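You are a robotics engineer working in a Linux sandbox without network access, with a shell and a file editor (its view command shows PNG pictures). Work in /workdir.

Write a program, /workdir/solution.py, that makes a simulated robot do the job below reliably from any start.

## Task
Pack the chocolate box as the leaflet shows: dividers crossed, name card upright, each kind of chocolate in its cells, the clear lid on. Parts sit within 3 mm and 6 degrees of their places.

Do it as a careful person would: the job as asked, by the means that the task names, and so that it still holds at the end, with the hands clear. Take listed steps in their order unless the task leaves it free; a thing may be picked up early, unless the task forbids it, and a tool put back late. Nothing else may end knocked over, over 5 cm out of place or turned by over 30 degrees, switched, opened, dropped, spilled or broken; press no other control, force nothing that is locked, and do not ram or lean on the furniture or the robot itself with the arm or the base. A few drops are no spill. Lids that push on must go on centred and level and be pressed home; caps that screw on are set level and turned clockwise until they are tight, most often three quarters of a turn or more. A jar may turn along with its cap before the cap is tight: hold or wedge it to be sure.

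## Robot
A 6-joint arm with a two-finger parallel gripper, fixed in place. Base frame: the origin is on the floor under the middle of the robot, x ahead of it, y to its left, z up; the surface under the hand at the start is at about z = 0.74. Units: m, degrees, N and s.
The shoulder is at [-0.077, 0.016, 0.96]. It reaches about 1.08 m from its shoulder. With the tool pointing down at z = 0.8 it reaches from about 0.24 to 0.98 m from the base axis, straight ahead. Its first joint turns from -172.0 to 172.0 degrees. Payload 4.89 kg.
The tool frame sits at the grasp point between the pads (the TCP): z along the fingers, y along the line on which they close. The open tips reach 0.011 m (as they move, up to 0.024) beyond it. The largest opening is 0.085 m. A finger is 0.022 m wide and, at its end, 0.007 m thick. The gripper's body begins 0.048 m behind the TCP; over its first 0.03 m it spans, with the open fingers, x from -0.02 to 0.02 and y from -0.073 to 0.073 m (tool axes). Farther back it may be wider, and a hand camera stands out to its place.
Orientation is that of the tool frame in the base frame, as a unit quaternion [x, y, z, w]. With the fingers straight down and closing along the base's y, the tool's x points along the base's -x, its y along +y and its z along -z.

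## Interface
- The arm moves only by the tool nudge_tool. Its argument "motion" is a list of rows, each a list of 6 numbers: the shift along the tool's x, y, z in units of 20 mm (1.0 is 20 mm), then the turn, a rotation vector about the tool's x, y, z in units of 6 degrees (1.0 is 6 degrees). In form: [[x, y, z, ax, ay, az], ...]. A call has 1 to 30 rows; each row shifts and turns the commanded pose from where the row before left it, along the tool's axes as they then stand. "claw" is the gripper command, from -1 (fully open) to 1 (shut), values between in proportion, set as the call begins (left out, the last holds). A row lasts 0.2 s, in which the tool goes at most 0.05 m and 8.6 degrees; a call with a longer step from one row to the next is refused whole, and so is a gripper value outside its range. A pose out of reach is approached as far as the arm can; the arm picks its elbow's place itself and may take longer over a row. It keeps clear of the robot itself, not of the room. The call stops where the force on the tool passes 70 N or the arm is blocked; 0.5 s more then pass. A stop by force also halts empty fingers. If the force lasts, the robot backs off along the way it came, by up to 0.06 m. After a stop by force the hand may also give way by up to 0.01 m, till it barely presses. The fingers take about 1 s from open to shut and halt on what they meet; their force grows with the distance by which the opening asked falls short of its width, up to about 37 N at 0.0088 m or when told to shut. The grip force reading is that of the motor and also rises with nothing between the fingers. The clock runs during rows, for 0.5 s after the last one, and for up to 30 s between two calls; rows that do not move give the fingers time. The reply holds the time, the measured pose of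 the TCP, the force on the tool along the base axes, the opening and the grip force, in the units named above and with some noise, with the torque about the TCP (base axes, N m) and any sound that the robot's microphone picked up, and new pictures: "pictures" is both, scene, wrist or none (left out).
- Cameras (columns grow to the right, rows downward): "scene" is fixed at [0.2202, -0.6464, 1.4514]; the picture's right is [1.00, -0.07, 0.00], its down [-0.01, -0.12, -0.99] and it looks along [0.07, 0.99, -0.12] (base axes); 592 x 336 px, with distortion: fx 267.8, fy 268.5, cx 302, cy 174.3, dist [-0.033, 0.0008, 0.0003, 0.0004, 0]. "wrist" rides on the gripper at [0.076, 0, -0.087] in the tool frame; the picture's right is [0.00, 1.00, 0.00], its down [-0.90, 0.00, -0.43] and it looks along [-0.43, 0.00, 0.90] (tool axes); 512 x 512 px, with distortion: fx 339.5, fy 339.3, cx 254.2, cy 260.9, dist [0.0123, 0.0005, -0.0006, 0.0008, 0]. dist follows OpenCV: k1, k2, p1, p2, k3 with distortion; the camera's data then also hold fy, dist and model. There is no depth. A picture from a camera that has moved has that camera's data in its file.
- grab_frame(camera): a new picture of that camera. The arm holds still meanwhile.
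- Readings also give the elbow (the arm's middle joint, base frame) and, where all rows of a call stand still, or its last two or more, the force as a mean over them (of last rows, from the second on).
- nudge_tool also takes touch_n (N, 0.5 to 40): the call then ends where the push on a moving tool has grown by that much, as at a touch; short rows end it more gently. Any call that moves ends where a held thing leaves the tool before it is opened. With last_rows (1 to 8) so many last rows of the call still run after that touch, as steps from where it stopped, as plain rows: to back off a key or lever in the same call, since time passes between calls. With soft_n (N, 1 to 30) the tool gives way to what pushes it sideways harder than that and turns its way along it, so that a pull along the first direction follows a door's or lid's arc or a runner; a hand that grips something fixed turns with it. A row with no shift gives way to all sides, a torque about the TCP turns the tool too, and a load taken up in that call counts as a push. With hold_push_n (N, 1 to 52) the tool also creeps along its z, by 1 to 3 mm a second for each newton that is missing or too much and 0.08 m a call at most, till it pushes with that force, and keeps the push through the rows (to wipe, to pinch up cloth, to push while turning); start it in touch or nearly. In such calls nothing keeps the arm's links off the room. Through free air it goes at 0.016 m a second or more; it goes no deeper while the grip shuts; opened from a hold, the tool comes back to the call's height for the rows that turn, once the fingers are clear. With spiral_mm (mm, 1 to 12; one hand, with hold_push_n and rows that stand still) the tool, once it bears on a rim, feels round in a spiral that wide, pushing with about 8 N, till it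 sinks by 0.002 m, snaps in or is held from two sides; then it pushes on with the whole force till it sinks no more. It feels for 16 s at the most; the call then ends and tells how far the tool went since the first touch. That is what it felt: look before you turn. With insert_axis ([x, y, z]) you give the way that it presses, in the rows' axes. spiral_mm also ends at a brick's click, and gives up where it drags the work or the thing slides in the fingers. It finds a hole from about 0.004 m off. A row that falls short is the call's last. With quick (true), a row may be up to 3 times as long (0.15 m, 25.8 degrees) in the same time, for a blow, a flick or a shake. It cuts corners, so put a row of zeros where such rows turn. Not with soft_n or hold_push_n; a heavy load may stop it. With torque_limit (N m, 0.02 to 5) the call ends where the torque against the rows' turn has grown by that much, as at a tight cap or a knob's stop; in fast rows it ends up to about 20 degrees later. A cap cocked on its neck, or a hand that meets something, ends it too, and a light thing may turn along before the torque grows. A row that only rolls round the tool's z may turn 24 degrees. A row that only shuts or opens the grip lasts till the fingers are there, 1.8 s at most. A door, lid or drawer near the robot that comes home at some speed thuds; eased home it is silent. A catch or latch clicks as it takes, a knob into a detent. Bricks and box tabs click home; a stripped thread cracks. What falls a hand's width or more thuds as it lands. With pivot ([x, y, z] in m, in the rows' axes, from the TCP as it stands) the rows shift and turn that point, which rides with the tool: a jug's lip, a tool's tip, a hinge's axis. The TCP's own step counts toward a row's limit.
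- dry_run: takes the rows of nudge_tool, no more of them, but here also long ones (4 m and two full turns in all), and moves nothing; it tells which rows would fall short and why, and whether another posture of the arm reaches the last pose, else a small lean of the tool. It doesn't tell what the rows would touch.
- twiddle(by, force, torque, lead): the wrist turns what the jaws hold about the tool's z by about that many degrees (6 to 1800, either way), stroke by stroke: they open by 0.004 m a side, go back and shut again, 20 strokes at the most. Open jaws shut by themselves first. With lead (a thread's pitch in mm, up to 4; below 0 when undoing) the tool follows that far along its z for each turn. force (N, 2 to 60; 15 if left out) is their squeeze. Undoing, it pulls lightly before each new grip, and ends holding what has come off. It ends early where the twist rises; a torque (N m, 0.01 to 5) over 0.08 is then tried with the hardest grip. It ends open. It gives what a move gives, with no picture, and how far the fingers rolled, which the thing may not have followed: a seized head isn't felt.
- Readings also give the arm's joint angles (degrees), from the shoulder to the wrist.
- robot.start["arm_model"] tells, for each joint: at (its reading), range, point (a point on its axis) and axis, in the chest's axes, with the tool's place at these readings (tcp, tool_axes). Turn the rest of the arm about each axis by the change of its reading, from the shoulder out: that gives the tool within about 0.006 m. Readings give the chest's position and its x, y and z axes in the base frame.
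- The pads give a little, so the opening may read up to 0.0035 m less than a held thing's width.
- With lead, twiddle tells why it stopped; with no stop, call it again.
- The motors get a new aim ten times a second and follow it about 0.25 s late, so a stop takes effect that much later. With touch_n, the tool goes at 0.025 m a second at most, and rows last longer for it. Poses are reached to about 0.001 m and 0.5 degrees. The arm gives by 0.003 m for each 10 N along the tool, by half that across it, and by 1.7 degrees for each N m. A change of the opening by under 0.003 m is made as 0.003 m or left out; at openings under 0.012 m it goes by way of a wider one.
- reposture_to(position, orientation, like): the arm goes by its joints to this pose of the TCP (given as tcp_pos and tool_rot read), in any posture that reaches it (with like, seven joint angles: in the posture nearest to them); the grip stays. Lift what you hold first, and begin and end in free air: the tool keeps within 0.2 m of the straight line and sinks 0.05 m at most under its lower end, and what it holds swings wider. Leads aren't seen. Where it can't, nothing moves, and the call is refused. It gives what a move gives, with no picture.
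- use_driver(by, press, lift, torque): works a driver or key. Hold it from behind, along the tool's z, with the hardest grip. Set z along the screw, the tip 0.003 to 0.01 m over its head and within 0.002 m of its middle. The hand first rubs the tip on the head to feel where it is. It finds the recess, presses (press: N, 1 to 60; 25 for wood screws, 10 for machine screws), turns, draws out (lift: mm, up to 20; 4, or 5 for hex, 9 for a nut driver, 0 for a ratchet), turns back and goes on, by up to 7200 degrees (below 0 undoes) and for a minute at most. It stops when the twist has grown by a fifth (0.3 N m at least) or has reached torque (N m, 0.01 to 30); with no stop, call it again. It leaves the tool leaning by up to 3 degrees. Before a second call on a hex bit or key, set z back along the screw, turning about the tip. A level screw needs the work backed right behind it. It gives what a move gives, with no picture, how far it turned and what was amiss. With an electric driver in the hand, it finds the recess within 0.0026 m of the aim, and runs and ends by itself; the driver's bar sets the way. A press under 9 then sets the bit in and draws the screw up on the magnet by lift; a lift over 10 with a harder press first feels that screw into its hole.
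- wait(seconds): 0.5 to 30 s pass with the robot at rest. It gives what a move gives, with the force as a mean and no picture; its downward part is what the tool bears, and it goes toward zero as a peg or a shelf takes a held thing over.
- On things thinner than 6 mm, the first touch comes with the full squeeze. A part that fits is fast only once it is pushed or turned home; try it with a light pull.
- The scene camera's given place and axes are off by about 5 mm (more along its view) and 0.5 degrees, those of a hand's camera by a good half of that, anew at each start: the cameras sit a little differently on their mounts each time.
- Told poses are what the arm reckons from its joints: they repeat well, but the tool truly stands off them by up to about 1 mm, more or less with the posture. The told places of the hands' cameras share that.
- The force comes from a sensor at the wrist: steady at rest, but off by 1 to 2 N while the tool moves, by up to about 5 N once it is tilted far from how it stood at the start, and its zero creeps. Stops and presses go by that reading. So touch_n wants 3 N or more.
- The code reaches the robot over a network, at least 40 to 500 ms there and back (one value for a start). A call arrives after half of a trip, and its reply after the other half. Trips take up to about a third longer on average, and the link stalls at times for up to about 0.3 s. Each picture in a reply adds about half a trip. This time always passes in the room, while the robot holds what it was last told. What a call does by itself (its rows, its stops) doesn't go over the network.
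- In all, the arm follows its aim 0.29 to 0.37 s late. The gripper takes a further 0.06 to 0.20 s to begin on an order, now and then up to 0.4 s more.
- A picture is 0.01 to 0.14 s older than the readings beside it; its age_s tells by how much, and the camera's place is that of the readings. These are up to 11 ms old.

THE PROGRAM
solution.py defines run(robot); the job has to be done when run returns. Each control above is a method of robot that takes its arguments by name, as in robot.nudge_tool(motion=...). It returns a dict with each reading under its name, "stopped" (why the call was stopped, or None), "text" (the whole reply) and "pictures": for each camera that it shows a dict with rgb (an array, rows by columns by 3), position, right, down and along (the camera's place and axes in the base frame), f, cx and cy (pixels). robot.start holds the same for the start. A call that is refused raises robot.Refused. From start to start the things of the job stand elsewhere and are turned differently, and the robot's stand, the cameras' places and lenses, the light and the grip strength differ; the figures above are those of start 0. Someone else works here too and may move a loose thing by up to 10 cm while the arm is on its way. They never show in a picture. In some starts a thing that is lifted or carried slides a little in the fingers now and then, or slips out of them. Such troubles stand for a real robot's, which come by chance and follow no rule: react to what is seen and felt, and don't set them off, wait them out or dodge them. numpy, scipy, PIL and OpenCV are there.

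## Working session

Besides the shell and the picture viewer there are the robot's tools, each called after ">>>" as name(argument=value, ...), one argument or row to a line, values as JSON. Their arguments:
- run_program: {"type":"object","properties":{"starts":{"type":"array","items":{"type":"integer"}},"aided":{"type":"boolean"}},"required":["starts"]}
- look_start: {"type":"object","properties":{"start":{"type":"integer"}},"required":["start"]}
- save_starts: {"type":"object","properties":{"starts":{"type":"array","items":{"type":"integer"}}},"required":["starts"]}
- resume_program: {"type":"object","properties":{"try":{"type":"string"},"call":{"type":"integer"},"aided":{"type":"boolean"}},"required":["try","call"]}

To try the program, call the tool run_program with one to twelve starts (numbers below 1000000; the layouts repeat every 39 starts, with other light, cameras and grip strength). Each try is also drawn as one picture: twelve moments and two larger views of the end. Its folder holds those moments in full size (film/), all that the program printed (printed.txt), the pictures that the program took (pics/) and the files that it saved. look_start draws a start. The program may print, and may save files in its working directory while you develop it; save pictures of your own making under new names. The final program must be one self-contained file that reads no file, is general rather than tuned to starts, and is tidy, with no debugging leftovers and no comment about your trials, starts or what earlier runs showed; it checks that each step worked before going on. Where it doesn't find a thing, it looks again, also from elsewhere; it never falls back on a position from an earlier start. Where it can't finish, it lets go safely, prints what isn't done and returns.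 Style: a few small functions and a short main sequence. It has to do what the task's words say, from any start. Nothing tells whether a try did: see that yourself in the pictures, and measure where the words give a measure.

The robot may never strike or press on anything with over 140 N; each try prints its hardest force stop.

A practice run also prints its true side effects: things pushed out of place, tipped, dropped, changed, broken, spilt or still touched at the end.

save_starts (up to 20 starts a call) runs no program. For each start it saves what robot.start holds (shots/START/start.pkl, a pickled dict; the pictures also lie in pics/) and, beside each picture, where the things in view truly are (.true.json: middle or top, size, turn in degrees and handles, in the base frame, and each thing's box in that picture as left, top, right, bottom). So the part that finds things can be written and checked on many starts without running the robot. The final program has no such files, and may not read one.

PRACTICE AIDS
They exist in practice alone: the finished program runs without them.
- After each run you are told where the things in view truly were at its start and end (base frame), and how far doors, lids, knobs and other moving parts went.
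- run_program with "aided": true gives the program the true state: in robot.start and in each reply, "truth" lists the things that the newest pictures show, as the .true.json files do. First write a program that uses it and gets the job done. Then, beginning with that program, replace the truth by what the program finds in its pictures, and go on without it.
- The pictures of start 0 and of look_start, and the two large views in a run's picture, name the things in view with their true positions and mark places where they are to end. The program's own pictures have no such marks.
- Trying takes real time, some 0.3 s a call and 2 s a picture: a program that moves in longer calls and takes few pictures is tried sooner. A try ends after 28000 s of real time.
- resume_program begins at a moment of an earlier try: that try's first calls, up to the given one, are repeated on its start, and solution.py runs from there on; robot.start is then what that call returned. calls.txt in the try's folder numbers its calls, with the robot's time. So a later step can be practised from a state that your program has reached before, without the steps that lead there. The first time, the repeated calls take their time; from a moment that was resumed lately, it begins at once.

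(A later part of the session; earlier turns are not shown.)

```bash
cd /workdir; cat src/a_core.py src/b_find.py
```

```text
"""Pack the chocolate box in the leaflet's order: dividers, name card, chocolates, lid.

Lengths are in metres and angles in radians; poses are 4 x 4 matrices in the base frame.
The box's frame has x along its length and y toward the name card.
"""
from itertools import product

import cv2
import numpy as np
from numpy.linalg import inv, norm
from scipy.optimize import least_squares
from scipy.spatial import Delaunay
from scipy.spatial.transform import Rotation

MM, DEG = 0.001, np.pi / 180
TABLE = 0.74
STILL = [0.0] * 6
AXIS = np.array([0.06, 0.0, 0.96])
ARM, SIDESTEP, LINK, WRIST = 0.817, 0.134, 0.1, 0.242
MOST_STRETCH, MOST_ROLL = 0.985, 160 * DEG
CARRY = TABLE + 0.115


class Trouble(Exception):
    """A step did not work."""


class Slip(Trouble):
    """What the fingers held has left them."""


# ---------------------------------------------------------------- geometry

def pose(place=(0, 0, 0), turn=(0, 0, 0)):
    matrix = np.eye(4)
    matrix[:3, :3] = cv2.Rodrigues(np.array(turn, float))[0]
    matrix[:3, 3] = place
    return matrix


def level(x, y, z, yaw=0.0):
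    return pose((x, y, z), (0, 0, yaw))


def tool_pose(place, heading, lean=0.0):
    """Fingers down, the camera looking toward `heading`; a positive lean tips it back, and lifts it."""
    return pose(place, (0, 0, heading)) @ pose(turn=(0, np.pi + lean, 0))


def put(frame, points):
    return np.asarray(points) @ frame[:3, :3].T + frame[:3, 3]


def raised(frame, height):
    return pose((0, 0, height)) @ frame


def wrap(angle, period=2 * np.pi):
    return (angle + period / 2) % period - period / 2


def yaw_of(frame):
    return np.arctan2(frame[1, 0], frame[0, 0])


def heading_of(tool):
    return np.arctan2(-tool[0, 1], tool[1, 1])


def tilt_of(frame):
    return np.arccos(np.clip(frame[2, 2], -1, 1))


def rotation_between(first, second):
    return Rotation.from_matrix(first[:3, :3].T @ second[:3, :3]).as_rotvec()


def block(*levels):
    """Corners of a convex solid from its (half length, half width, height) levels in mm."""
    return np.array([(i * a, j * b, z) for a, b, z in levels for i in (-1, 1) for j in (-1, 1)]) * MM


def turned(*levels):
    """Corners of a round solid from its (radius, height) levels in mm."""
    angles = np.arange(20) * np.pi / 10
    return np.array([(r * np.cos(t), r * np.sin(t), z) for r, z in levels for t in angles]) * MM


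# ---------------------------------------------------------------- colours

def ramp(value, low, high):
    return np.clip((value - low) / (high - low), 0, 1)


def tones(colour):
    """Redness, yellowness and lightness, all zero on the grey table."""
    red, green, blue = np.moveaxis(np.log(np.maximum(colour, 0) + 0.04), -1, 0)
    return red - green, green - blue, red


def crimson(red, yellow, light):
    return ramp(red - yellow, 0.2, 0.9)


def maroon(red, yellow, light):
    return np.maximum(crimson(red, yellow, light), 0.8 * ramp(red, 0.12, 0.3) * ramp(light, 0, -0.4))


def scarlet(red, yellow, light):
    return crimson(red, yellow, light) * ramp(red + light, 0.6, 1.2)


def berry(red, yellow, light):
    return ramp(red - yellow, 0.2, 0.45)


def gold(red, yellow, light):
    return ramp(yellow - 1.3 * red, 0.02, 0.2) * ramp(yellow, 0.15, 0.3)


def warm(red, yellow, light):
    return ramp(yellow, 0.1, 0.28)


def ivory(red, yellow, light):
    return np.clip(light + 2.5 * np.minimum(yellow, 0.2) - 4 * np.maximum(red - 0.08, 0), -0.8, 1)


def cream(red, yellow, light):
    return ramp(yellow, 0.05, 0.14) * ramp(red, 0.34, 0.2) * ramp(light - red, -0.45, -0.1)


def paper(red, yellow, light):
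    return ramp(light, 0.15, 0.45) * ramp(np.hypot(red, yellow), 0.25, 0.15)


def pale(red, yellow, light):
    return ramp(light - red, -0.8, -0.25) * ramp(yellow, 0.36, 0.22) * ramp(red, 0.4, 0.25)


def plain(red, yellow, light):
    return ramp(np.hypot(red, yellow), 0.22, 0.13) * ramp(light, -1.1, -0.8)


def bare(red, yellow, light):
    return ramp(np.hypot(red, yellow), 0.18, 0.1) * ramp(np.abs(light + 0.1), 0.4, 0.2)


def rosy(red, yellow, light):
    return ramp(red - yellow, 0.15, 0.4) * ramp(light - red, -0.9, -0.5)


def brown(red, yellow, light):
    return ramp(red + yellow, 0.17, 0.4) * ramp(yellow, 0.0, 0.09) * ramp(red, 0.08, 0.18)


def black(red, yellow, light):
    return ramp(light - red, -0.35, -0.75) * ramp(yellow, 0.32, 0.2)


def sooty(red, yellow, light):
    return ramp(red - yellow, 0.5, 0.3) * ramp(light, -0.2, -0.45) * ramp(yellow, 0.25, 0.15)


def tawny(red, yellow, light):
    return ramp(yellow, 0.08, 0.2) * ramp(red, 0.24, 0.34) * ramp(yellow - red, 0.1, 0) * ramp(light, -0.8, -0.5)


def sombre(red, yellow, light):
    return np.minimum(red, 0.3) + np.clip(np.minimum(red, 0.3) - light, -0.1, 2) - 1.5 * ramp(red, 0.35, 0.8)


# ---------------------------------------------------------------- the hand

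def finger_reach(width):
    return 0.0104 + np.sqrt(0.0572 ** 2 - (width / 2 - 0.0049) ** 2) - 0.043


def hand_shape(width):
    """Convex pieces of the gripper in the tool frame."""
    inner, tip = width / 2 / MM, finger_reach(width) / MM
    finger = [(11, inner, inner + 7, tip), (11, inner, inner + 13, tip - 28), (11, inner, inner + 25, tip - 36)]
    links = [(14, inner, inner + 26, tip - 36), (20, 20, max(inner + 32, 64), -52), (20, 20, max(inner + 32, 64), -78)]
    pieces = [np.array([(i * x, side * y, z) for x, *span, z in piece for y in span for i in (-1, 1)]) * MM
              for piece in (finger, links) for side in (-1, 1)]
    return pieces + [block((20, 38, -55), (38, 45, -80), (38, 45, -150))]


def hand_points(width):
    """Points on the gripper, its camera and the wrist."""
    camera = put(pose((0.076, 0, -0.095)), block((14, 25, -14), (14, 25, 14)))
    points = [piece * (part, 1, 1) for piece in hand_shape(width) for part in (1, 0.5, 0)]
    across = [np.linspace(piece[i], piece[i + 2], 4)[1:3] for piece in hand_shape(width)[:2] for i in (0, 1)]
    return np.vstack(points + across + [camera, block((60, 60, -200), (60, 60, -290))])


def holding(height, turn, lean, width=0.02):
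    """A thing's pose in the tool's frame when the fingertips are this high up its axis."""
    return inv(tool_pose((0, 0, height), turn, lean) @ pose((0, 0, -finger_reach(width))))


class Hand:
    """Moves the tool, and keeps track of the commanded pose on which the rows build."""

    def __init__(self, robot):
        self.robot = robot
        self.state = robot.start
        self.aim = self.pose
        self.heading = self.joint_heading()
        self.mount = np.eye(4)
        self.held, self.origin, self.trail = 0.0, None, []

    @property
    def pose(self):
        return pose(self.state["tcp_pos"], Rotation.from_quat(self.state["tool_rot"]).as_rotvec())

    @property
    def width(self):
        return self.state["width"]

    def joint_heading(self):
        joints = self.state["joint angles"]
        rough = (joints[0] - joints[-1]) * DEG
        return rough + wrap(heading_of(self.aim) - rough)

    def path(self, goals, step):
        """Poses from the commanded one through the goals, a row apart, within the last joint's range."""
        poses, heading = [self.aim], self.heading
        for goal in goals:
            start, middle = poses[-1], arm_bearing(goal)
            swing = middle + wrap(heading_of(goal) - middle) - heading
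            tip = rotation_between(start, level(0, 0, 0, -swing) @ goal)
            shift = goal[:3, 3] - start[:3, 3]
            count = int(max(norm(shift) / step, (abs(swing) + norm(tip)) / (8 * DEG))) + 1
            for part in np.arange(1, count + 1) / count:
                poses.append(level(0, 0, 0, swing * part) @ start @ pose(turn=tip * part))
                poses[-1][:3, 3] = start[:3, 3] + shift * part
            heading += swing
        return poses

    def send(self, poses, **options):
        rows = [[*map(float, (inv(a) @ b)[:3, 3] / 0.02), *map(float, rotation_between(a, b) / (6 * DEG))]
                for a, b in zip(poses, poses[1:])]
        self.state = self.robot.nudge_tool(motion=rows, **options)
        self.follow(poses)
        if self.held:
            self.trail.append(self.aim[:3, 3])
        return self.state["stopped"]

    def move(self, *goals, step=0.035, **options):
        """Go through the goals; returns why the tool stopped early, or None."""
        poses = self.path(goals, step)
        for first in range(0, len(poses) - 1, 30):
            stopped = self.send(poses[first:first + 31], **options)
            self.check_hold()
            if stopped:
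                return stopped
        return None

    def swivel(self, goal):
        """Turn the tool on the spot by the shortest way, carrying on after a stop."""
        for _ in range(2):
            turn = rotation_between(self.aim, goal)
            if not self.send([self.aim @ pose(turn=turn * part) for part in np.linspace(0, 1, 17)]):
                return

    def travel(self, goal):
        """Up, across and down."""
        height = max(CARRY, self.aim[2, 3], goal[2, 3])
        over = [within_reach(raised(end, height - end[2, 3])) for end in (self.aim, goal)]
        near = norm(goal[:2, 3] - self.aim[:2, 3]) < 0.02 and norm(rotation_between(self.aim, goal)) < 10 * DEG
        stopped = self.move(*([] if near else over), goal)
        if stopped:
            raise Trouble(stopped)

    def follow(self, poses):
        """Bring the record of the commanded pose into line with a call's outcome."""
        now, self.aim = self.pose, poses[-1].copy()
        if self.state["stopped"]:
            steps = [a + (b - a) * part for a, b in zip(poses, poses[1:]) for part in np.linspace(0, 1, 60)]
            near = min(steps, key=lambda p: norm(p[:3, 3] - now[:3, 3]) + 0.05 * norm(p[:3, :3] - now[:3, :3]))
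            self.aim = pose(near[:3, 3], Rotation.from_matrix(near[:3, :3]).as_rotvec())
        miss, twist = now[:3, 3] - self.aim[:3, 3], rotation_between(self.aim, now)
        if norm(self.state["contact_force"]) < 4 or self.state["stopped"]:
            self.aim = self.aim @ pose(turn=twist * (1 if norm(twist) > 1.2 * DEG else 0.04))
            self.aim[:3, 3] += miss * (1 if norm(miss) > 2.5 * MM else 0.15)
        self.heading = self.joint_heading()

    def grip(self, width):
        self.held = 0.0
        if width < 0.085 or self.width < 0.083:
            self.robot.nudge_tool(motion=[STILL] * 3, claw=float(np.clip(1 - width / 0.0425, -1, 1)))
            self.state = self.robot.nudge_tool(motion=[STILL] * 2)

    def take(self, name, least, most):
        """Shut the fingers on a thing whose width lies between these."""
        self.grip(0)
        if not least < self.width < most:
            self.grip(self.width + 0.008)
            raise Trouble(f"the {name} is not between the fingers")
        self.held, self.origin, self.trail = self.width, self.aim, [self.aim[:3, 3]]

    def check_hold(self):
        if self.held and (self.width < self.held / 2 or "left the tool" in (self.state["stopped"] or "")):
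            self.held = 0.0
            raise Slip("it slipped out of the fingers")

    def let_go(self, opening=0.009):
        self.grip(self.width + opening)
        self.rise(0.035)

    def rise(self, height):
        self.move(within_reach(raised(self.aim, height)), step=0.009)

    def lower(self, goal, force=4, step=0.003):
        """Go down to a pose or to a touch; returns how high above the pose the tool is."""
        self.move(goal, step=step, touch_n=force)
        return self.pose[2, 3] - goal[2, 3]

    def set_down(self, goal, doubt=0.005):
        """Carry what is held to about this pose, feel for the surface under it and let go."""
        self.travel(within_reach(raised(goal, doubt + 0.015)))
        self.lower(raised(goal, -doubt), step=0.002)
        if not self.state["stopped"]:
            raise Trouble("there is nothing to set it down on")
        self.let_go()

    def press(self, force):
        self.state = self.robot.nudge_tool(motion=[STILL] * 8, hold_push_n=force)
        self.aim = self.pose

    def look_at(self, place, distance, heading=None, slant=20 * DEG):
        """A picture with a place this far below the camera and `slant` ahead of it, leaning if it is far."""
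        heading = bearing(place) if heading is None else heading
        back = pose((distance * np.tan(slant) - 0.076, 0, 0.087 - distance))
        options = [tool_pose(place, heading, lean * DEG) @ back for lean in (0, -8, 8, -16, 16, -24)]
        self.travel(within_reach(next(filter(reachable, options), min(options, key=stretch))))
        return self.look()

    def look(self):
        self.state = self.robot.nudge_tool(motion=[STILL] * 2, pictures="wrist")
        self.check_hold()
        return View(self.state["pictures"]["wrist"], self.mount, self.pose, self.width)


def bearing(place):
    """The direction of a place from the first joint's axis."""
    return np.arctan2(place[1] - AXIS[1], place[0] - AXIS[0])


def arm_bearing(tool):
    """The first joint's angle at this pose of the tool."""
    wrist = put(tool, (0, 0, -WRIST))
    return bearing(wrist) - np.arcsin(min(SIDESTEP / norm((wrist - AXIS)[:2]), 1))


def wrist_axes(tool):
    """The directions of the fourth and the fifth joint's axes at this pose."""
    across = level(0, 0, 0, arm_bearing(tool))[:3, 1]
    link = np.cross(tool[:3, 2], across)
    return across, link / norm(link)


def stretch(tool):
    """How much of the arm's length this pose takes."""
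    across, link = wrist_axes(tool)
    return norm(put(tool, (0, 0, -WRIST)) - LINK * link - SIDESTEP * across - AXIS) / ARM


def roll_of(tool):
    """How far the last joint is from its middle at this pose."""
    return np.arccos(np.clip(-tool[:3, 0] @ wrist_axes(tool)[1], -1, 1))


def in_range(place):
    return 0.3 < norm((place - AXIS)[:2]) < 1.15


def reachable(tool):
    return in_range(put(tool, (0, 0, -WRIST))) and stretch(tool) < MOST_STRETCH and roll_of(tool) < MOST_ROLL


def handiest(frame, hold):
    """The tool's pose that has a held thing at this frame or turned half round, whichever rolls the wrist less."""
    return min((frame @ level(0, 0, 0, turn) @ inv(hold) for turn in (0, np.pi)), key=roll_of)


def within_reach(tool):
    """The pose, drawn toward the robot or away from it as far as needed."""
    outward = pose(level(0, 0, 0, bearing(tool[:3, 3]))[:3, 0] * 0.005)
    while stretch(tool) > MOST_STRETCH:
        tool = inv(outward) @ tool
    while norm((put(tool, (0, 0, -WRIST)) - AXIS)[:2]) < 0.3:
        tool = outward @ tool
    return tool


# ---------------------------------------------------------------- pictures

class View:
    """A white-balanced picture with its camera, and with the gripper masked out."""

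    def __init__(self, picture, mount=np.eye(4), tool=None, width=0.085):
        rgb = picture["rgb"].astype(np.float32)
        bright = rgb.max(2)
        grey = (bright > 60) & (bright < 240) & (bright - rgb.min(2) < 0.22 * bright)
< truncated lines 407-409 >
..., 1]])
        self.dist = np.array(picture["dist"], float)
        axes = np.array([picture["right"], picture["down"], picture["along"]]).T
        self.told = pose(picture["position"], Rotation.from_matrix(axes).as_rotvec())
        self.mount, self.tool, self.width = mount, tool, width
        self.hidden = np.zeros(bright.shape, bool)
        if tool is not None:
            self.hidden = self.covered(hand_shape(width), tool, 6)

    @property
    def camera(self):
        return self.told @ self.mount

    def pixels(self, points):
        local = put(inv(self.camera), points)
        depth = np.maximum(local[..., 2], 0.01)
        x, y = local[..., 0] / depth, local[..., 1] / depth
        k1, k2, p1, p2 = self.dist[:4]
        r = np.minimum(x * x + y * y, 3)
        gain = 1 + k1 * r + k2 * r * r
        bent = [x * gain + 2 * p1 * x * y + p2 * (r + 2 * x * x), y * gain + 2 * p2 * x * y + p1 * (r + 2 * y * y)]
        return np.stack(bent, -1) * self.lens[[0, 1], [0, 1]] + self.lens[:2, 2]

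    def rays(self, pixels):
        flat = cv2.undistortPoints(np.array(pixels, float).reshape(-1, 1, 2), self.lens, self.dist)[:, 0]
        return np.c_[flat, np.ones(len(flat))] @ self.camera[:3, :3].T

    def on_plane(self, pixels, height):
        eye, rays = self.camera[:3, 3], self.rays(pixels)
        return eye + rays * ((height - eye[2]) / np.minimum(rays[:, 2:], -0.01))

    def sample(self, pixels):
        at = np.float32(pixels)
        return cv2.remap(self.colour, at[..., 0], at[..., 1], cv2.INTER_CUBIC, borderMode=cv2.BORDER_REPLICATE)

    def covered(self, shape, frame, margin=0):
        mask = np.zeros(self.colour.shape[:2], np.uint8)
        for piece in shape:
            cv2.fillConvexPoly(mask, cv2.convexHull(np.int32(self.pixels(put(frame, piece)).round())), 1)
        return cv2.dilate(mask, disc(margin)) > 0

    def shows(self, pixels, border=5):
        rows, columns = self.hidden.shape
        inside = np.clip(pixels, border, [columns - 1 - border, rows - 1 - border])
        return (inside == pixels).all(-1) & ~self.hidden[np.int32(inside[..., 1]), np.int32(inside[..., 0])]


class Chart:
    """How much of a colour the pictures show on a level plane, seen from straight above."""

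    def __init__(self, views, colour, middle, span, cell=0.003):
        steps = np.arange(-span, span, cell)
        self.cell, self.points = cell, middle + np.stack(np.meshgrid(steps, steps, [0]), -1)[:, :, 0]
        total, count = 0, 0
        for view in views:
            pixels = np.float32(view.pixels(self.points))
            rays = self.points - view.camera[:3, 3]
            weight = view.shows(pixels) * (rays[..., 2] / norm(rays, axis=2)) ** 10
            total = total + weight * cv2.remap(colour(*view.tones), pixels[..., 0], pixels[..., 1], cv2.INTER_LINEAR)
            count = count + weight
        self.share = np.float32(np.where(count > 0, total / np.maximum(count, 1e-12), 0.3))

    def around(self, inner, outer):
        """For each place: the colour's share in a ring round it."""
        ring = disc(round(outer / self.cell))
        hole = round(inner / self.cell)
        ring = ring - np.pad(disc(hole), len(ring) // 2 - hole) * (hole > 0)
        return cv2.filter2D(self.share, -1, np.float32(ring / ring.sum()))

    def contrast(self, shape, yaw, margin):
        """For each place: the colour's share in the shape's footprint, less that in a margin round it."""
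        half = int((max(norm(piece[:, :2], axis=1).max() for piece in shape) + margin) / self.cell) + 2
        inside = np.zeros((2 * half + 1,) * 2, np.uint8)
        for piece in shape:
            corners = (put(level(0, 0, 0, yaw), piece)[:, :2] / self.cell + half) * 16
            cv2.fillConvexPoly(inside, cv2.convexHull(np.int32(corners)), 1, shift=4)
        around = cv2.dilate(inside, disc(round(margin / self.cell))) - inside
        return cv2.filter2D(self.share, -1, np.float32(inside / inside.sum() - around / around.sum()))

    def best(self, shape, yaws, weight=1):
        """The level pose in which the shape stands out most, and by how much."""
        peaks = [(*cv2.minMaxLoc(self.contrast(shape, yaw, 0.012) * weight)[1::2], yaw) for yaw in yaws]
        score, at, yaw = max(peaks)
        return level(*self.points[at[::-1]][:2], TABLE, yaw), score


def disc(radius):
    return cv2.getStructuringElement(cv2.MORPH_ELLIPSE, (2 * radius + 1,) * 2)


def silhouette(view, shape, frame, spacing=3, screens=()):
    """Points of a shape on its outline where no screen hides it, and the outward normals there in the picture."""
    hulls = []
    for piece in [*shape, *screens]:
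        pixels = view.pixels(put(frame, piece))
        order = cv2.convexHull(np.float32(pixels), returnPoints=False)[:, 0]
        along = np.roll(pixels[order], -1, 0) - pixels[order]
        length = norm(along, axis=1) + 1e-9
        hulls.append((piece[order], pixels[order], along[:, ::-1] * (1, -1) / length[:, None], length))
    found = []
    for number, (corners, _, normals, length) in enumerate(hulls[:len(shape)]):
        ends = np.cumsum(np.minimum(length, 900))
        stations = np.arange(spacing / 2, ends[-1], spacing)
        side = np.searchsorted(ends, stations)
        back = (ends[side] - stations) / np.minimum(length, 900)[side]
        points = corners[side] * back[:, None] + np.roll(corners, -1, 0)[side] * (1 - back[:, None])
        pixels = view.pixels(put(frame, points))
        keep = view.shows(pixels)
        for _, others, outward, _ in hulls[:number] + hulls[number + 1:]:
            keep &= (((pixels + 0.4 * normals[side])[:, None] - others) * outward).sum(2).max(1) > 0
        found.append(np.c_[points, normals[side]][keep])
    found = np.vstack(found)
    return found[:, :3], found[:, 3:]


def edges_near(view, pixels, normals, colour, reach):
    """Where the colour ends along each normal, to a fraction of a pixel, and whether it does."""
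    steps = np.arange(-reach - 3, reach + 3.1, 0.5)
    profile = view.sample(pixels[:, None] + steps[:, None] * normals[:, None])
    score = colour(*tones(profile))
    drop = (score[:, :-6] + score[:, 1:-5] - score[:, 5:-1] - score[:, 6:])[:, 3:-3] / 2
    best = (drop - 0.1 * np.abs(steps[6:-6]) / reach).argmax(1) + 6
    window = profile[np.arange(len(pixels))[:, None], best[:, None] + np.arange(-5, 6)]
    inner, outer = window[:, :2].mean(1, keepdims=True), window[:, -2:].mean(1, keepdims=True)
    share = ((window - outer) * (inner - outer)).sum(2) / (((inner - outer) ** 2).sum(2) + 1e-6)
    found = pixels + normals * (steps[best] + (np.clip(share, -0.1, 1.1).sum(1) - 5.5) / 2)[:, None]
    return found, (drop.max(1) > 0.2) & view.shows(found)


def fit(views, shape, colour, place, spread, reaches=(12, 6, 3, 3), screens=()):
    """Fit a shape's outline to the pictures.

    place(numbers, view) gives the shape's pose; the numbers start at zero and may stray by about
    `spread`. Returns the numbers and the share of the outline that lies on an edge.
    """
    numbers, spread = np.zeros(len(spread)), np.array(spread)
    for reach in reaches:
        marks, expected, scale = [], 0, max(0.5, reach / 5)
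        for view in views:
            frame = place(numbers * spread, view)
            points, normals = silhouette(view, shape, frame, screens=screens)
            expected += len(points)
            if len(points):
                found, good = edges_near(view, view.pixels(put(frame, points)), normals, colour, reach)
                marks.append((view, points[good], normals[good], found[good]))

        def misses(trial):
            return np.concatenate([((view.pixels(put(place(trial * spread, view), points)) - found) * normals).sum(1)
                                   for view, points, normals, found in marks])

        def costs(trial):
            miss = misses(trial) / scale
            return np.r_[scale * np.sign(miss) * np.sqrt(np.log1p(miss ** 2)), 0.5 * trial]

        if expected < 12:
            return numbers * spread, 0.0
        numbers = least_squares(costs, numbers, max_nfev=12).x
    slack = 3.0 if np.allclose(views[0].mount, np.eye(4)) else 1.3
    return numbers * spread, (np.abs(misses(numbers)) < slack).sum() / expected


def best_of(fits):
    return max(fits, key=lambda each: each[1])


def fit_level(views, shape, colour, guess, stray=0.01, **options):
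    """The pose of a thing that stands on a level surface, and how well it fits, allowing for an error in height."""
    spread = (stray, stray, 0.0003, 10 * stray)
    (x, y, _, yaw), match = fit(views, shape, colour, lambda n, _: guess @ level(*n), spread, **options)
    return guess @ level(x, y, 0, yaw), match
# ---------------------------------------------------------------- box, rack and lid

BOX = [block((88.5, 72.5, 0), (88.5, 72.5, 5.3)), block((83.7, 67.7, 0), (83.7, 67.7, 22.7))]
RACK = [block((45, 97, 0), (45, 97, 14))]
LOOP = np.array([(x, side * y, z) for x, y, *heights in ((5, 4.7, 37, 46.6), (26, 11, 37, 54), (34, 10, 40, 49))
                 for side in (-1, 1) for z in heights]) * MM
LID = [block((5, 72.3, 36.9), (5, 72.3, 37.2)), block((6, 7.5, 37), (6, 7.5, 51.5)), LOOP, LOOP * (-1, 1, 1)]


class Thing:
    """A large thing on the table, known by its colour and outline."""

    def __init__(self, name, shape, colour, edge, height):
        self.name, self.shape, self.colour, self.edge, self.height = name, shape, colour, edge, height
        self.pose, self.first, self.moved, self.screens, self.trail = None, None, 0.0, [], []

    def fit(self, views, guess, stray=0.01, reaches=(20, 10, 5, 3)):
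        return fit_level(views, self.shape, self.edge, guess, stray, reaches=reaches, screens=self.screens)

    def track(self, view):
        """Correct the pose a little from a close picture; tells whether the thing is still there."""
        frame, match = self.fit([view], self.pose, 0.0007, (6, 3, 3))
        if match > 0.6:
            self.pose = frame
        return match > 0.6

    def search(self, views):
        """The likeliest pose in these pictures, and how well it fits."""
        middle = np.mean([view.on_plane(view.lens[:2, 2], TABLE + self.height)[0] for view in views], 0)
        span = 0.6 if len(views) > 1 else min(1.25 * norm(middle - views[0].camera[:3, 3]), 0.6)
        turns = np.arange(-180, 180, 5) * DEG if self.pose is None else yaw_of(self.pose) + np.arange(-90, 90, 5) * DEG
        guess, score = Chart(views, self.colour, middle, span).best(self.shape, turns)
        guesses = [guess] + [guess @ level(0, 0, 0, np.pi / 2)] * (self.pose is None)
        frame, match = best_of(self.fit(views, each) for each in guesses)
        return frame, min(match, 1.6 * score)

    def update(self, views, least=0.55):
        """Follow the thing to where these pictures show it; tells whether they do."""
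        found = [(None, 0) if self.pose is None else self.fit(views, self.pose, 0.003, (12, 6, 3, 3))]
        if found[0][1] < 0.8:
            found.append(self.search(views))
        frame, match = best_of(found)
        if match >= least:
            self.moved = np.inf if self.pose is None else norm((frame - self.pose)[:3, 3])
            self.pose = frame
        return match >= least


def look_about(hand):
    """Pictures all round from where the hand is."""
    place = np.r_[hand.aim[:2, 3], TABLE + 0.38]
    for turn in (0, 55, 105, -55, -105):
        hand.travel(within_reach(tool_pose(place, bearing(place) + turn * DEG, -22 * DEG)))
        yield hand.look()


def close_view(hand, thing):
    view = hand.look_at(thing.pose[:3, 3], 0.25)
    if not thing.update([view]):
        raise Trouble(f"the {thing.name} is not where it seemed to be")
    return view


def seek(hand, thing):
    """Look where a thing was last seen, then from higher up, then all round; returns a picture of it."""
    for height in (0.25, 0.42) if thing.pose is not None else ():
        view = hand.look_at(thing.pose[:3, 3], height)
        if thing.update([view]):
            return view if height < 0.3 and thing.moved < 0.02 else close_view(hand, thing)
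    sightings = []
    for view in look_about(hand):
        frame, match = thing.search([view])
        if in_range(frame[:3, 3]):
            sightings.append((match, frame[:3, 3]))
            if match > 0.7:
                break
    for _, place in sorted(sightings, key=lambda each: -each[0])[:3]:
        if thing.update([hand.look_at(place, 0.42)]):
            return close_view(hand, thing)
    raise Trouble(f"the {thing.name} is not to be seen")


def survey(hand, middle, number):
    """Pictures of the table round a place, from other standpoints each time."""
    views, (farther, aside) = [], ((0, 0), (0.04, 9), (-0.07, -9), (0.04, -15), (-0.07, 15))[number % 5]
    for radius, lean, turns in ((0.53, 7, (26, 0, -28)), (0.75, -12, (-26, -4, 20))):
        for way in bearing(middle) + (np.array(turns) + aside) * DEG:
            hand.travel(tool_pose(put(level(*AXIS[:2], TABLE, way), (radius + farther, 0, 0.36)), way, lean * DEG))
            views.append(hand.look())
    return views


def front_score(views, box):
    """How much more gold lettering the front wall shows than the back wall."""
    x, z = np.meshgrid(np.linspace(-0.03, 0.03, 60), np.linspace(0.009, 0.019, 8))
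    scores = []
    for side in (-1, 1):
        view = max(views, key=lambda each: side * put(inv(box), each.camera[:3, 3])[1])
        red, yellow, _ = tones(view.sample(view.pixels(put(box, np.stack([x, x * 0 + side * 0.0677, z], -1)))))
        scores.append(np.percentile(yellow - red, 85))
    return scores[0] - scores[1]


def calibrate(hand, box):
    """Look at the box from four sides, to learn how the camera sits and which wall is the front."""
    seek(hand, box)
    views = []
    for quarter, height, slant, aside in ((0, 0.19, 20, 0.03), (1, 0.24, 34, -0.05), (2, 0.3, 8, 0.08), (3, 0.22, 34, 0)):
        heading = yaw_of(box.pose) + quarter * np.pi / 2
        middle = bearing(box.pose[:3, 3]) - 11 * DEG
        heading = middle + np.clip(wrap(heading - middle), -150 * DEG, 150 * DEG)
        place = put(level(*box.pose[:3, 3], heading), (0, aside, 0))
        views.append(hand.look_at(place, height, heading, slant * DEG))

    def place(numbers, view):
        view.mount = pose(numbers[3:6], numbers[6:])
        return box.pose @ level(numbers[0], numbers[1], 0, numbers[2])

    spread = [0.01, 0.01, 0.1] + [0.003] * 3 + [0.35 * DEG] * 3
    numbers, _ = fit(views, box.shape, box.edge, place, spread, (20, 10, 5, 3, 3), box.screens)
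    frame = [place(numbers, view) for view in views][0]
    matches = [fit([view], box.shape, box.edge, lambda *_: frame, [1], (3,), box.screens)[1] for view in views]
    front = front_score(views, frame)
    if min(matches) < 0.6 or abs(front) < 0.05:
        raise Trouble("the pictures of the box disagree")
    hand.mount, box.pose = views[0].mount, frame @ level(0, 0, 0, 0 if front > 0 else np.pi)
```

```bash
cd /workdir; cat src/c_parts.py src/d_sweets.py src/e_scene.py
```

```text
# ---------------------------------------------------------------- dividers and card

FLOOR = 0.005
THICKNESS = (0.001, 0.0045)
CARD_SCREEN = block((81, 3, 10), (81, 5, 34))
SIDESTEPS = ((0, 0), (0, 0.8), (0, -0.8), (1.2, 0), (-1.2, 0), (0, 1.6), (0, -1.6), (1.2, 0.8), (-1.2, -0.8),
             (1.2, -0.8), (-1.2, 0.8), (2.4, 0), (-2.4, 0))


class Part:
    """A divider or the card: its frame is at the middle of its lower edge, with x along it.

    `marks` are its notches, or the berries printed on the card; `trail` is where it was last carried.
    """

    def __init__(self, name, length, height, marks, slot, place):
        self.name, self.length, self.height = name, length * MM, height * MM
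        self.is_card, self.marks = name == "name card", np.array(marks) * MM
        self.colour, self.edge = (paper, ivory) if self.is_card else (gold, gold)
        self.shape = [block((length / 2 - 3, 1.5, 0), (length / 2, 1.5, 4), (length / 2, 1.5, height))]
        self.middle = pose((0, 0, self.height / 2))
        self.slot = level(0, slot * MM, 0.008)
        self.place = level(place[0] * MM, place[1] * MM, FLOOR, place[2] * DEG)
        self.trail, self.fitted = [], False


def make_parts():
    long = ("long divider", 159, 16, [(x, 0, 12.5) for x in (-40, 0, 40)])
    short = ("short divider", 118, 16, [(x, 0, 3.5) for x in (-20, 20)])
    card = ("name card", 158, 32, [(x, 0, 22.5) for x in (-63.5, 63.5)])
    return [Part(*long, -80, (0, 16, 0)), Part(*long, -48, (0, -24, 0)), Part(*short, -16, (0, -4, 90)),
            Part(*short, 16, (-40, -4, 90)), Part(*short, 48, (40, -4, 90)), Part(*card, 80, (0, 62.3, 0))]


def way_home(part, box, hold):
    """The tool's pose that puts a held part in its place; a divider may go in either way round."""
    return box @ part.place @ inv(hold) if part.is_card else handiest(box @ part.place, hold)


def choose_hold(part, frame, box):
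    """How to hold a part so that both its slot in the rack and its place are within reach."""
    options = []
    for lean in np.array([0, -8, 8, -16, 16, -24, 24]) * DEG:
        for turn in (0, np.pi):
            hold = holding(part.height - 0.008 + 0.008 * abs(np.sin(lean)), turn, lean)
            ends = [raised(frame @ inv(hold), 0.04), way_home(part, box, hold)]
            if all(map(reachable, ends)):
                options.append((20 * abs(lean) + max(map(roll_of, ends)), hold))
    if not options:
        raise Trouble(f"the {part.name} is out of reach")
    return min(options, key=lambda each: each[0])[1]


def fit_hold(view, part, hold):
    """How a part sits between the fingers, and how well that fits the picture."""
    spread = (0.006, 0.0005, 0.004, 0.4 * DEG)
    (x, y, _, yaw), match = fit([view], part.shape, part.edge, lambda n, _: view.tool @ hold @ level(*n), spread, (24, 4, 3))
    return hold @ level(x, y, 0, yaw), match


def fit_slot(view, part, frame):
    """Where a part stands in the rack, in whose slots it may lean."""
    def leaning(angle):
        turn = pose((0, 0, 0.008), (angle, 0, 0)) @ pose((0, 0, -0.008))
        return fit_level([view], [put(turn, part.shape[0])], part.edge, frame)

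    return best_of(leaning(angle * DEG) for angle in (0, -4, 4, -8, 8))


def take_part(hand, scene, part, frame):
    """Lift a standing part by its upper edge; returns its pose in the tool's frame."""
    hold = choose_hold(part, frame, scene.box.pose)
    part.trail = [frame[:3, 3]]
    hand.grip(0.018)
    for height in (0.04, 0.022):
        hand.travel(raised(frame @ inv(hold), height))
        frame, match = fit_slot(hand.look(), part, frame)
        if match < 0.5:
            raise Trouble(f"the {part.name} is not where it stood")
    if hand.lower(frame @ inv(hold), 6, 0.004) > 0.003:
        raise Trouble(f"the fingers met something at the {part.name}")
    hand.take(part.name, *THICKNESS)
    hold[[0, 2], 3] = (inv(hand.pose) @ frame)[[0, 2], 3]
    part.trail = hand.trail
    scene.note_taken()
    hand.rise(0.03)
    return hold


def hover(hand, box, goal):
    """Go to a pose given in the box's frame, following the box if it has moved; returns a picture from there."""
    for _ in range(3):
        hand.travel(within_reach(box.pose @ goal))
        view = hand.look()
        if box.track(view):
            return view
        seek(hand, box)
    raise Trouble("the box is hard to see")


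def press_home(hand, part, box):
    """Press on a part's upper edge with the shut fingers."""
    hand.grip(0)
    tool = handiest(box.pose @ part.place, holding(part.height, 0, 0))
    hand.travel(raised(tool, 0.015))
    high = hand.lower(raised(tool, -0.002), 6, 0.0015) - 0.002
    hand.rise(0.03)
    if high > 0.002:
        raise Trouble(f"the {part.name} stands too high")


def insert(hand, part, box, hold):
    """Lower a held part into its slots, trying a little to the sides if it meets something."""
    for along, across in SIDESTEPS:
        view = hover(hand, box, raised(inv(box.pose) @ way_home(part, box.pose, hold), 0.026))
        hold, match = fit_hold(view, part, hold)
        if match < 0.4:
            raise Trouble(f"the {part.name} has turned in the fingers")
        home = way_home(part, box.pose, hold @ level(along * MM, across * MM, 0))
        hand.move(raised(home, 0.02), step=0.004)
        high = hand.lower(raised(home, -0.003), 6, 0.0015) - 0.003
        if high < 0.005:
            hand.let_go()
            return press_home(hand, part, box) if high > 0.0012 else None
        hand.move(raised(home, 0.026), step=0.006)
    raise Trouble(f"the {part.name} does not go into its slots")


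def in_place(view, part, box):
    """Whether a picture shows the part's upper edge where it belongs."""
    half, top = part.length / 2 / MM, part.height / MM
    upper, rest = block((half, 1.5, top - 6), (half, 1.5, top)), block((half + 6, 1.5, 0), (half + 6, 1.5, top - 3))
    shift, match = fit([view], [upper], part.edge, lambda n, _: box.pose @ part.place @ level(*n), (0.002, MM, MM), (5, 3), [rest])
    dbg('PLACE', part.name, r3(shift), round(match, 2))
    return match > 0.65 and norm(shift * (0.4, 1, 1)) < 0.003


def fit_part(hand, scene, part):
    hand.grip(0.085)
    seek(hand, scene.rack)
    frame = recover(hand, scene, part) if part.trail else scene.rack.pose @ part.slot
    insert(hand, part, scene.box, take_part(hand, scene, part, frame))
    hand.grip(0.085)
    if not in_place(seek(hand, scene.box), part, scene.box):
        raise Trouble(f"the {part.name} is not in its place")
    part.fitted = True
# ---------------------------------------------------------------- chocolates: seeing them

SLAB = 0.01
MIDDLE = pose((0, 0, 0.0105))


class Kind:
    """A kind of chocolate: its frame is at the middle of its base, and its sides are `straight` so far up.

    Its `colours` tell it from the table, along its outline, and from the box. `trim` is the colour and
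    radius of its decoration, `top` the colour and shape by which it is checked in a cell.
    """

    def __init__(self, name, colours, body, straight, trim, top):
        self.name, self.shape, self.trim, self.top = f"{name} chocolate", [body], trim, top
        self.colour, self.edge, self.boxed = colours
        self.square = len(body) < 20
        self.size, self.straight = 2 * body[:, 0].max(), straight * MM

    def spun(self, frame):
        """The poses in which it fills the same space."""
        return [frame @ level(0, 0, 0, turn * DEG) for turn in range(0, 360, 90 if self.square else 15)]


DARK = Kind("dark", (black, sombre, sooty), turned((13.3, 0), (13.4, 19.3), (12.2, 20.7)), 19.5,
            (berry, 7), (berry, turned((7, 21), (6.5, 24), (3, 27))))
MILK = Kind("milk", (brown, brown, tawny), block((12.4, 12.4, 0), (12.5, 12.5, 19.8), (11, 11, 21)), 19.5,
            (gold, 5), (gold, turned((5, 22), (4.3, 24.5))))
PINK = Kind("pink", (rosy, rosy, rosy), turned((13.4, 0), (13.6, 15), (8.5, 24.2)), 15,
            None, (rosy, turned((13.6, 14), (13.6, 15), (8.5, 24.2))))
WHITE = Kind("white", (cream, cream, pale), turned((13.4, 0), (13.5, 20), (12.8, 20.7)), 19.5,
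             (berry, 8.7), (pale, turned((13.5, 15), (13.5, 20), (12.8, 20.7))))
KINDS = (DARK, MILK, PINK, WHITE)
PATTERN = [[DARK, WHITE, MILK, PINK], [MILK, DARK, DARK, MILK], [PINK, MILK, WHITE, DARK]]


class Cell:
    """A chocolate's place in the box; the rows are counted from the back."""

    def __init__(self, row, column):
        self.kind, self.filled = PATTERN[row][column], False
        self.place = level(-0.06 + 0.04 * column, 0.036 - 0.04 * row, FLOOR)


class Spot:
    """Where a loose chocolate seems to be, and how clearly it shows."""

    def __init__(self, kind, place, score):
        self.kind, self.place, self.score = kind, place, score


def covers(thing, place, half_sides):
    return thing.pose is not None and (np.abs(put(inv(thing.pose), place)[:2]) < np.array(half_sides) * MM).all()


def spot_chocolates(views, middle, span):
    """Small patches of a chocolate's colour on a plain ground, the clearest first."""
    middle = np.r_[middle[:2], TABLE + 0.017]
    chart = Chart(views, plain, middle, span, 0.002)
    large = cv2.dilate(cv2.erode(1 - cv2.blur(chart.share, (5, 5)), disc(10)), disc(14))
    inside = (np.abs(chart.points - middle) < span - 0.015).all(-1)
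    ground = ramp(chart.around(0.02, 0.032), 0.25, 0.55) * (1 - large) * inside
    peaks, spots = [], []
    for kind in KINDS:
        chart = Chart(views, kind.colour, middle, span, 0.002)
        share = chart.around(0, 0.012)
        score = (share - 1.5 * chart.around(0.021, 0.028)) * ground
        for at in map(tuple, np.argwhere((score > 0.2) & (score == cv2.dilate(score, disc(9))))):
            peaks.append((score[at] + share[at], Spot(kind, chart.points[at], score[at])))
    for _, spot in sorted(peaks, key=lambda each: -each[0]):
        if all(norm(spot.place - other.place) > 0.02 for other in spots):
            spots.append(spot)
    return spots


def trim_score(views, kind, frame):
    """From -1 to 1: whether the decoration shows wherever this pose turns the top to a camera."""
    if kind.trim is None:
        return 0.0
    colour, radius = kind.trim
    points, scores = put(frame, turned(*[(radius * part, 21.5) for part in (0.27, 0.6, 0.92)])), []
    for view in views:
        sight = view.camera[:3, 3] - points[0]
        share = np.percentile(colour(*tones(view.sample(view.pixels(points)[None]))), 85)
        scores.append(ramp(frame[:3, 2] @ sight / norm(sight), 0.05, 0.3) * (2 * share - 1))
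    return np.mean(scores)


def lowest(kind, frame):
    return put(frame, kind.shape[0])[:, 2].min()


def fit_chocolate(views, kind, guess, tipping=0.0, reaches=(14, 8, 4, 3)):
    """A chocolate's pose near a guess, and how well it fits; `tipping` is how far its tilt may stray."""
    def place(numbers, _=None):
        return guess @ MIDDLE @ pose(numbers[:3], numbers[3:]) @ inv(MIDDLE)

    spread = [0.008] * 3 + [tipping + 1e-6] * 2 + [0.3 if kind.square else 1e-6]
    numbers, match = fit(views, kind.shape, kind.edge, place, spread, reaches)
    frame = place(numbers)
    afloat = np.abs(lowest(kind, frame) - TABLE - np.array([0, SLAB])).min()
    return frame, match + 0.2 * trim_score(views, kind, frame) - 0.3 * ramp(afloat, 0.002, 0.006)


def lie_of(views, kind, place):
    """How the chocolate at about this place stands or lies, and how well that fits."""
    def guesses(tilt, turns):
        return [level(*place[:2], TABLE + 0.017, turn * DEG) @ pose(turn=(0, tilt * DEG, 0)) @ inv(MIDDLE) for turn in turns]

    upright = best_of(fit_chocolate(views, kind, each) for each in guesses(0, (0, 30, 60) if kind.square else (0,)))
    if upright[1] > 0.95:
        return upright
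    tipped = guesses(25, range(0, 360, 60)) + guesses(100, range(0, 360, 30)) + guesses(180, (0, 45))
    frame, match = best_of(fit_chocolate(views, kind, each, 0.3) for each in tipped)
    if tilt_of(frame) < 14 * DEG or match < upright[1] + 0.05:
        return upright
    if not kind.square:
        frame = frame @ level(0, 0, 0, np.arctan2(frame[2, 1], frame[2, 0]))
    return frame, match
# ---------------------------------------------------------------- what is on the table

class Scene:
    def __init__(self, start):
        self.parts = make_parts()
        self.cells = [Cell(row, column) for row in range(3) for column in range(4)]
        self.box = Thing("box", BOX, maroon, crimson, 0.015)
        self.rack = Thing("rack", RACK, warm, warm, 0.016)
        self.lid = Thing("lid", LID, crimson, crimson, 0.04)
        self.loose, self.visited, self.tried, self.on_table = [], [], [], [start]
        self.surveys, self.rounds, self.table, self.front = 0, iter(range(70)), None, None
        self.note_taken()

    def note_taken(self):
        """Bring the looks of the rack and the box up to date when a part has moved over."""
        left, card = [part for part in self.parts if not part.trail], self.parts[-1]
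        self.rack.shape = RACK + [put(each.slot, each.shape[0]) for each in left if not each.is_card]
        self.rack.screens = [put(card.slot, CARD_SCREEN)] * bool(left)
        self.box.screens = [put(card.place, CARD_SCREEN)] * (not left)

    def survey(self, hand):
        """Look over the whole table for the rack, the lid, the chocolates and free room."""
        hand.grip(0.085)
        views = survey(hand, self.box.pose[:3, 3], self.surveys)
        self.surveys += 1
        if self.front is None:
            self.find_front(hand, views)
        self.table = Chart(views, bare, self.box.pose[:3, 3], 0.5, 0.005)
        self.note(views, self.box.pose[:3, 3], 0.62, 0.62)
        self.on_table += [spot.place for spot in self.loose if spot.score > 0.7]

    def find_front(self, hand, views):
        """Find the rack and the lid; the lid lies square to the table, on the line behind which the leaflets stand."""
        for thing in (self.lid, self.rack):
            frame, match = thing.search(views)
            thing.pose = frame if match > 0.3 else None
            seek(hand, thing)
            self.on_table += list(put(thing.pose, block((45, 70, 0))))
        self.lid.first, lid = self.lid.pose, self.lid.pose[:3, 3]
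        back = sum((lid - other)[:2] / norm((lid - other)[:2]) for other in (AXIS, self.box.pose[:3, 3]))
        self.front = inv(max((self.lid.pose @ level(0, 0, 0, turn * np.pi / 2) for turn in range(4)),
                             key=lambda frame: frame[:2, 1] @ back))

    def note(self, views, middle, span, well_seen):
        """Bring the list of loose chocolates up to date from pictures of a place."""
        taken = ((self.box, (92, 76)), (self.rack, (50, 102)), (self.lid, (92, 76)))
        self.loose = [spot for spot in self.loose if norm((spot.place - middle)[:2]) > well_seen]
        for spot in spot_chocolates(views, middle, span):
            spot.score *= ramp(put(self.front, spot.place)[1], 0.14, 0.06)
            known = any(norm(spot.place - other.place) < 0.02 for other in self.loose)
            hidden = any(covers(thing, spot.place, size) for thing, size in taken)
            if spot.score > 0.15 and in_range(spot.place) and not known and not hidden:
                self.loose.append(spot)

    def likeliest(self, kind):
        """The most promising spot of a kind and its promise, which falls with each visit to it."""
        promises = [(spot, spot.score * 0.7 ** self.visits(spot.place)) for spot in self.loose if spot.kind is kind]
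        return best_of(promises + [(None, 0)])

    def visits(self, place):
        return sum(norm(place - other) < 0.025 for other in self.visited)

    def repeats(self, tool):
        """How often much the same grip has been tried."""
        return sum(norm((tool - other)[:3, 3]) < 0.008 and abs(tool[:3, 1] @ other[:3, 1]) > 0.93
                   and tool[:3, 2] @ other[:3, 2] > 0.98 for other in self.tried)

    def standing(self):
        """The parts that are known to stand in the rack or in the box, with their poses."""
        return ([(part, self.rack.pose @ part.slot) for part in self.parts if not part.trail]
                + [(part, self.box.pose @ part.place) for part in self.parts if part.fitted])

    def solids(self, place):
        """What the hand may meet on its way to a place: (pose, half length, half width, rounding, height) in mm."""
        box, lid = self.box.pose, self.lid.pose
        solids = [(self.rack.pose, 45, 97, 0, 14), (lid, 88, 72, 0, 37), (lid, 34, 11, 0, 54), (box, 88, 72, 0, 5)]
        solids += [(box @ level(x * MM, y * MM, 0), length, width, 0, 22.7)
                   for x, y, length, width in ((80, 0, 4, 68), (-80, 0, 4, 68), (0, 66, 84, 2), (0, -63, 84, 5))]
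        solids += [(frame, part.length / 2 / MM, 3, 0, part.height / MM) for part, frame in self.standing()]
        small = [(box @ cell.place, *((12.5, 12.5, 0) if cell.kind.square else (0, 0, 13.5)), 25)
                 for cell in self.cells if cell.filled]
        small += [(level(*spot.place[:2], TABLE), 0, 0, 18, 37) for spot in self.loose if spot.score > 0.3]
        solids += [solid for solid in small if norm((solid[0][:3, 3] - place)[:2]) > 0.018]
        if self.parts[-1].fitted and covers(self.box, place, (84, 68)):
            behind_card = (box @ level(0, 0.091, 0), 79, 30, 0, 37)
            return [behind_card] + [solid for solid in solids if solid[0][2, 3] + solid[-1] * MM > TABLE + 0.023]
        return solids

    def clearance(self, points, place):
        """How far each point is from the things round a place."""
        gaps = []
        for frame, length, width, rounding, height in self.solids(place):
            local = put(inv(frame), points) / MM
            beyond = np.abs(local[..., :2]) - (length, width)
            aside = norm(np.maximum(beyond, 0), axis=-1) + np.minimum(beyond.max(-1), 0) - rounding
            gaps.append(np.maximum(aside, local[..., 2] - height))
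        return np.min(gaps, 0) * MM

    def overhang(self, points, place):
        """How far each point reaches behind the work, where the leaflets stand."""
        local = put(self.front, points)
        return np.maximum(local[..., 1] - 0.25 * local[..., 2] - max(put(self.front, place)[1] + 0.035, -0.03), 0)

    def easiest(self, frames, hold, width, load=None):
        """Of the tool's poses that have a held thing at one of these frames: the one with most room, and its merit."""
        tools = [frame @ inv(hold) for frame in frames]
        tools = [tool for tool in tools if tool[2, 2] < -np.cos(48.5 * DEG) and abs(tool[2, 1]) < 0.55 and reachable(tool)]
        if not tools:
            return None, -np.inf
        place = put(frames[0], MIDDLE[:3, 3])
        shape = hand_points(width) if load is None else np.vstack([hand_points(width), put(hold, load)])
        points = np.array([put(tool, shape) for tool in tools])
        room = (np.minimum(self.clearance(points, place).min(1), 0.006 if load is None else 0.03)
                - 0.3 * self.overhang(points, place).max(1) - np.maximum(TABLE - points[..., 2].min(1), 0))
        merits = [gap / MM - 0.5 * roll_of(tool) - 10 * abs(tool[2, 1]) - 2 * self.repeats(tool) for tool, gap in zip(tools, room)]
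        return best_of(zip(tools, merits))

    def free_place(self, near):
        """A bare patch of table amid the things on it, well within reach."""
        share = self.table.around(0, 0.05) + self.table.around(0.05, 0.11)
        places = self.table.points.reshape(-1, 3)
        amid = Delaunay(np.array(self.on_table)[:, :2]).find_simplex(places[:, :2]) >= 0
        merit = (share.ravel() + 12 * np.minimum(self.clearance(places - (0, 0, 1), AXIS), 0.09)
                 - 3 * np.maximum(np.abs(norm((places - AXIS)[:, :2], axis=1) - 0.56) - 0.1, 0)
                 - 0.2 * norm(places - near, axis=1) - 5 * np.maximum(put(self.front, places)[:, 1] + 0.2, 0))
        return places[amid][merit[amid].argmax()]

    def clear_patch(self, hand, near):
        """A free place, chosen again after a look at it."""
        place = self.free_place(near)
        self.note([hand.look_at(place, 0.33)], place, 0.18, 0.1)
        return self.free_place(place)
```

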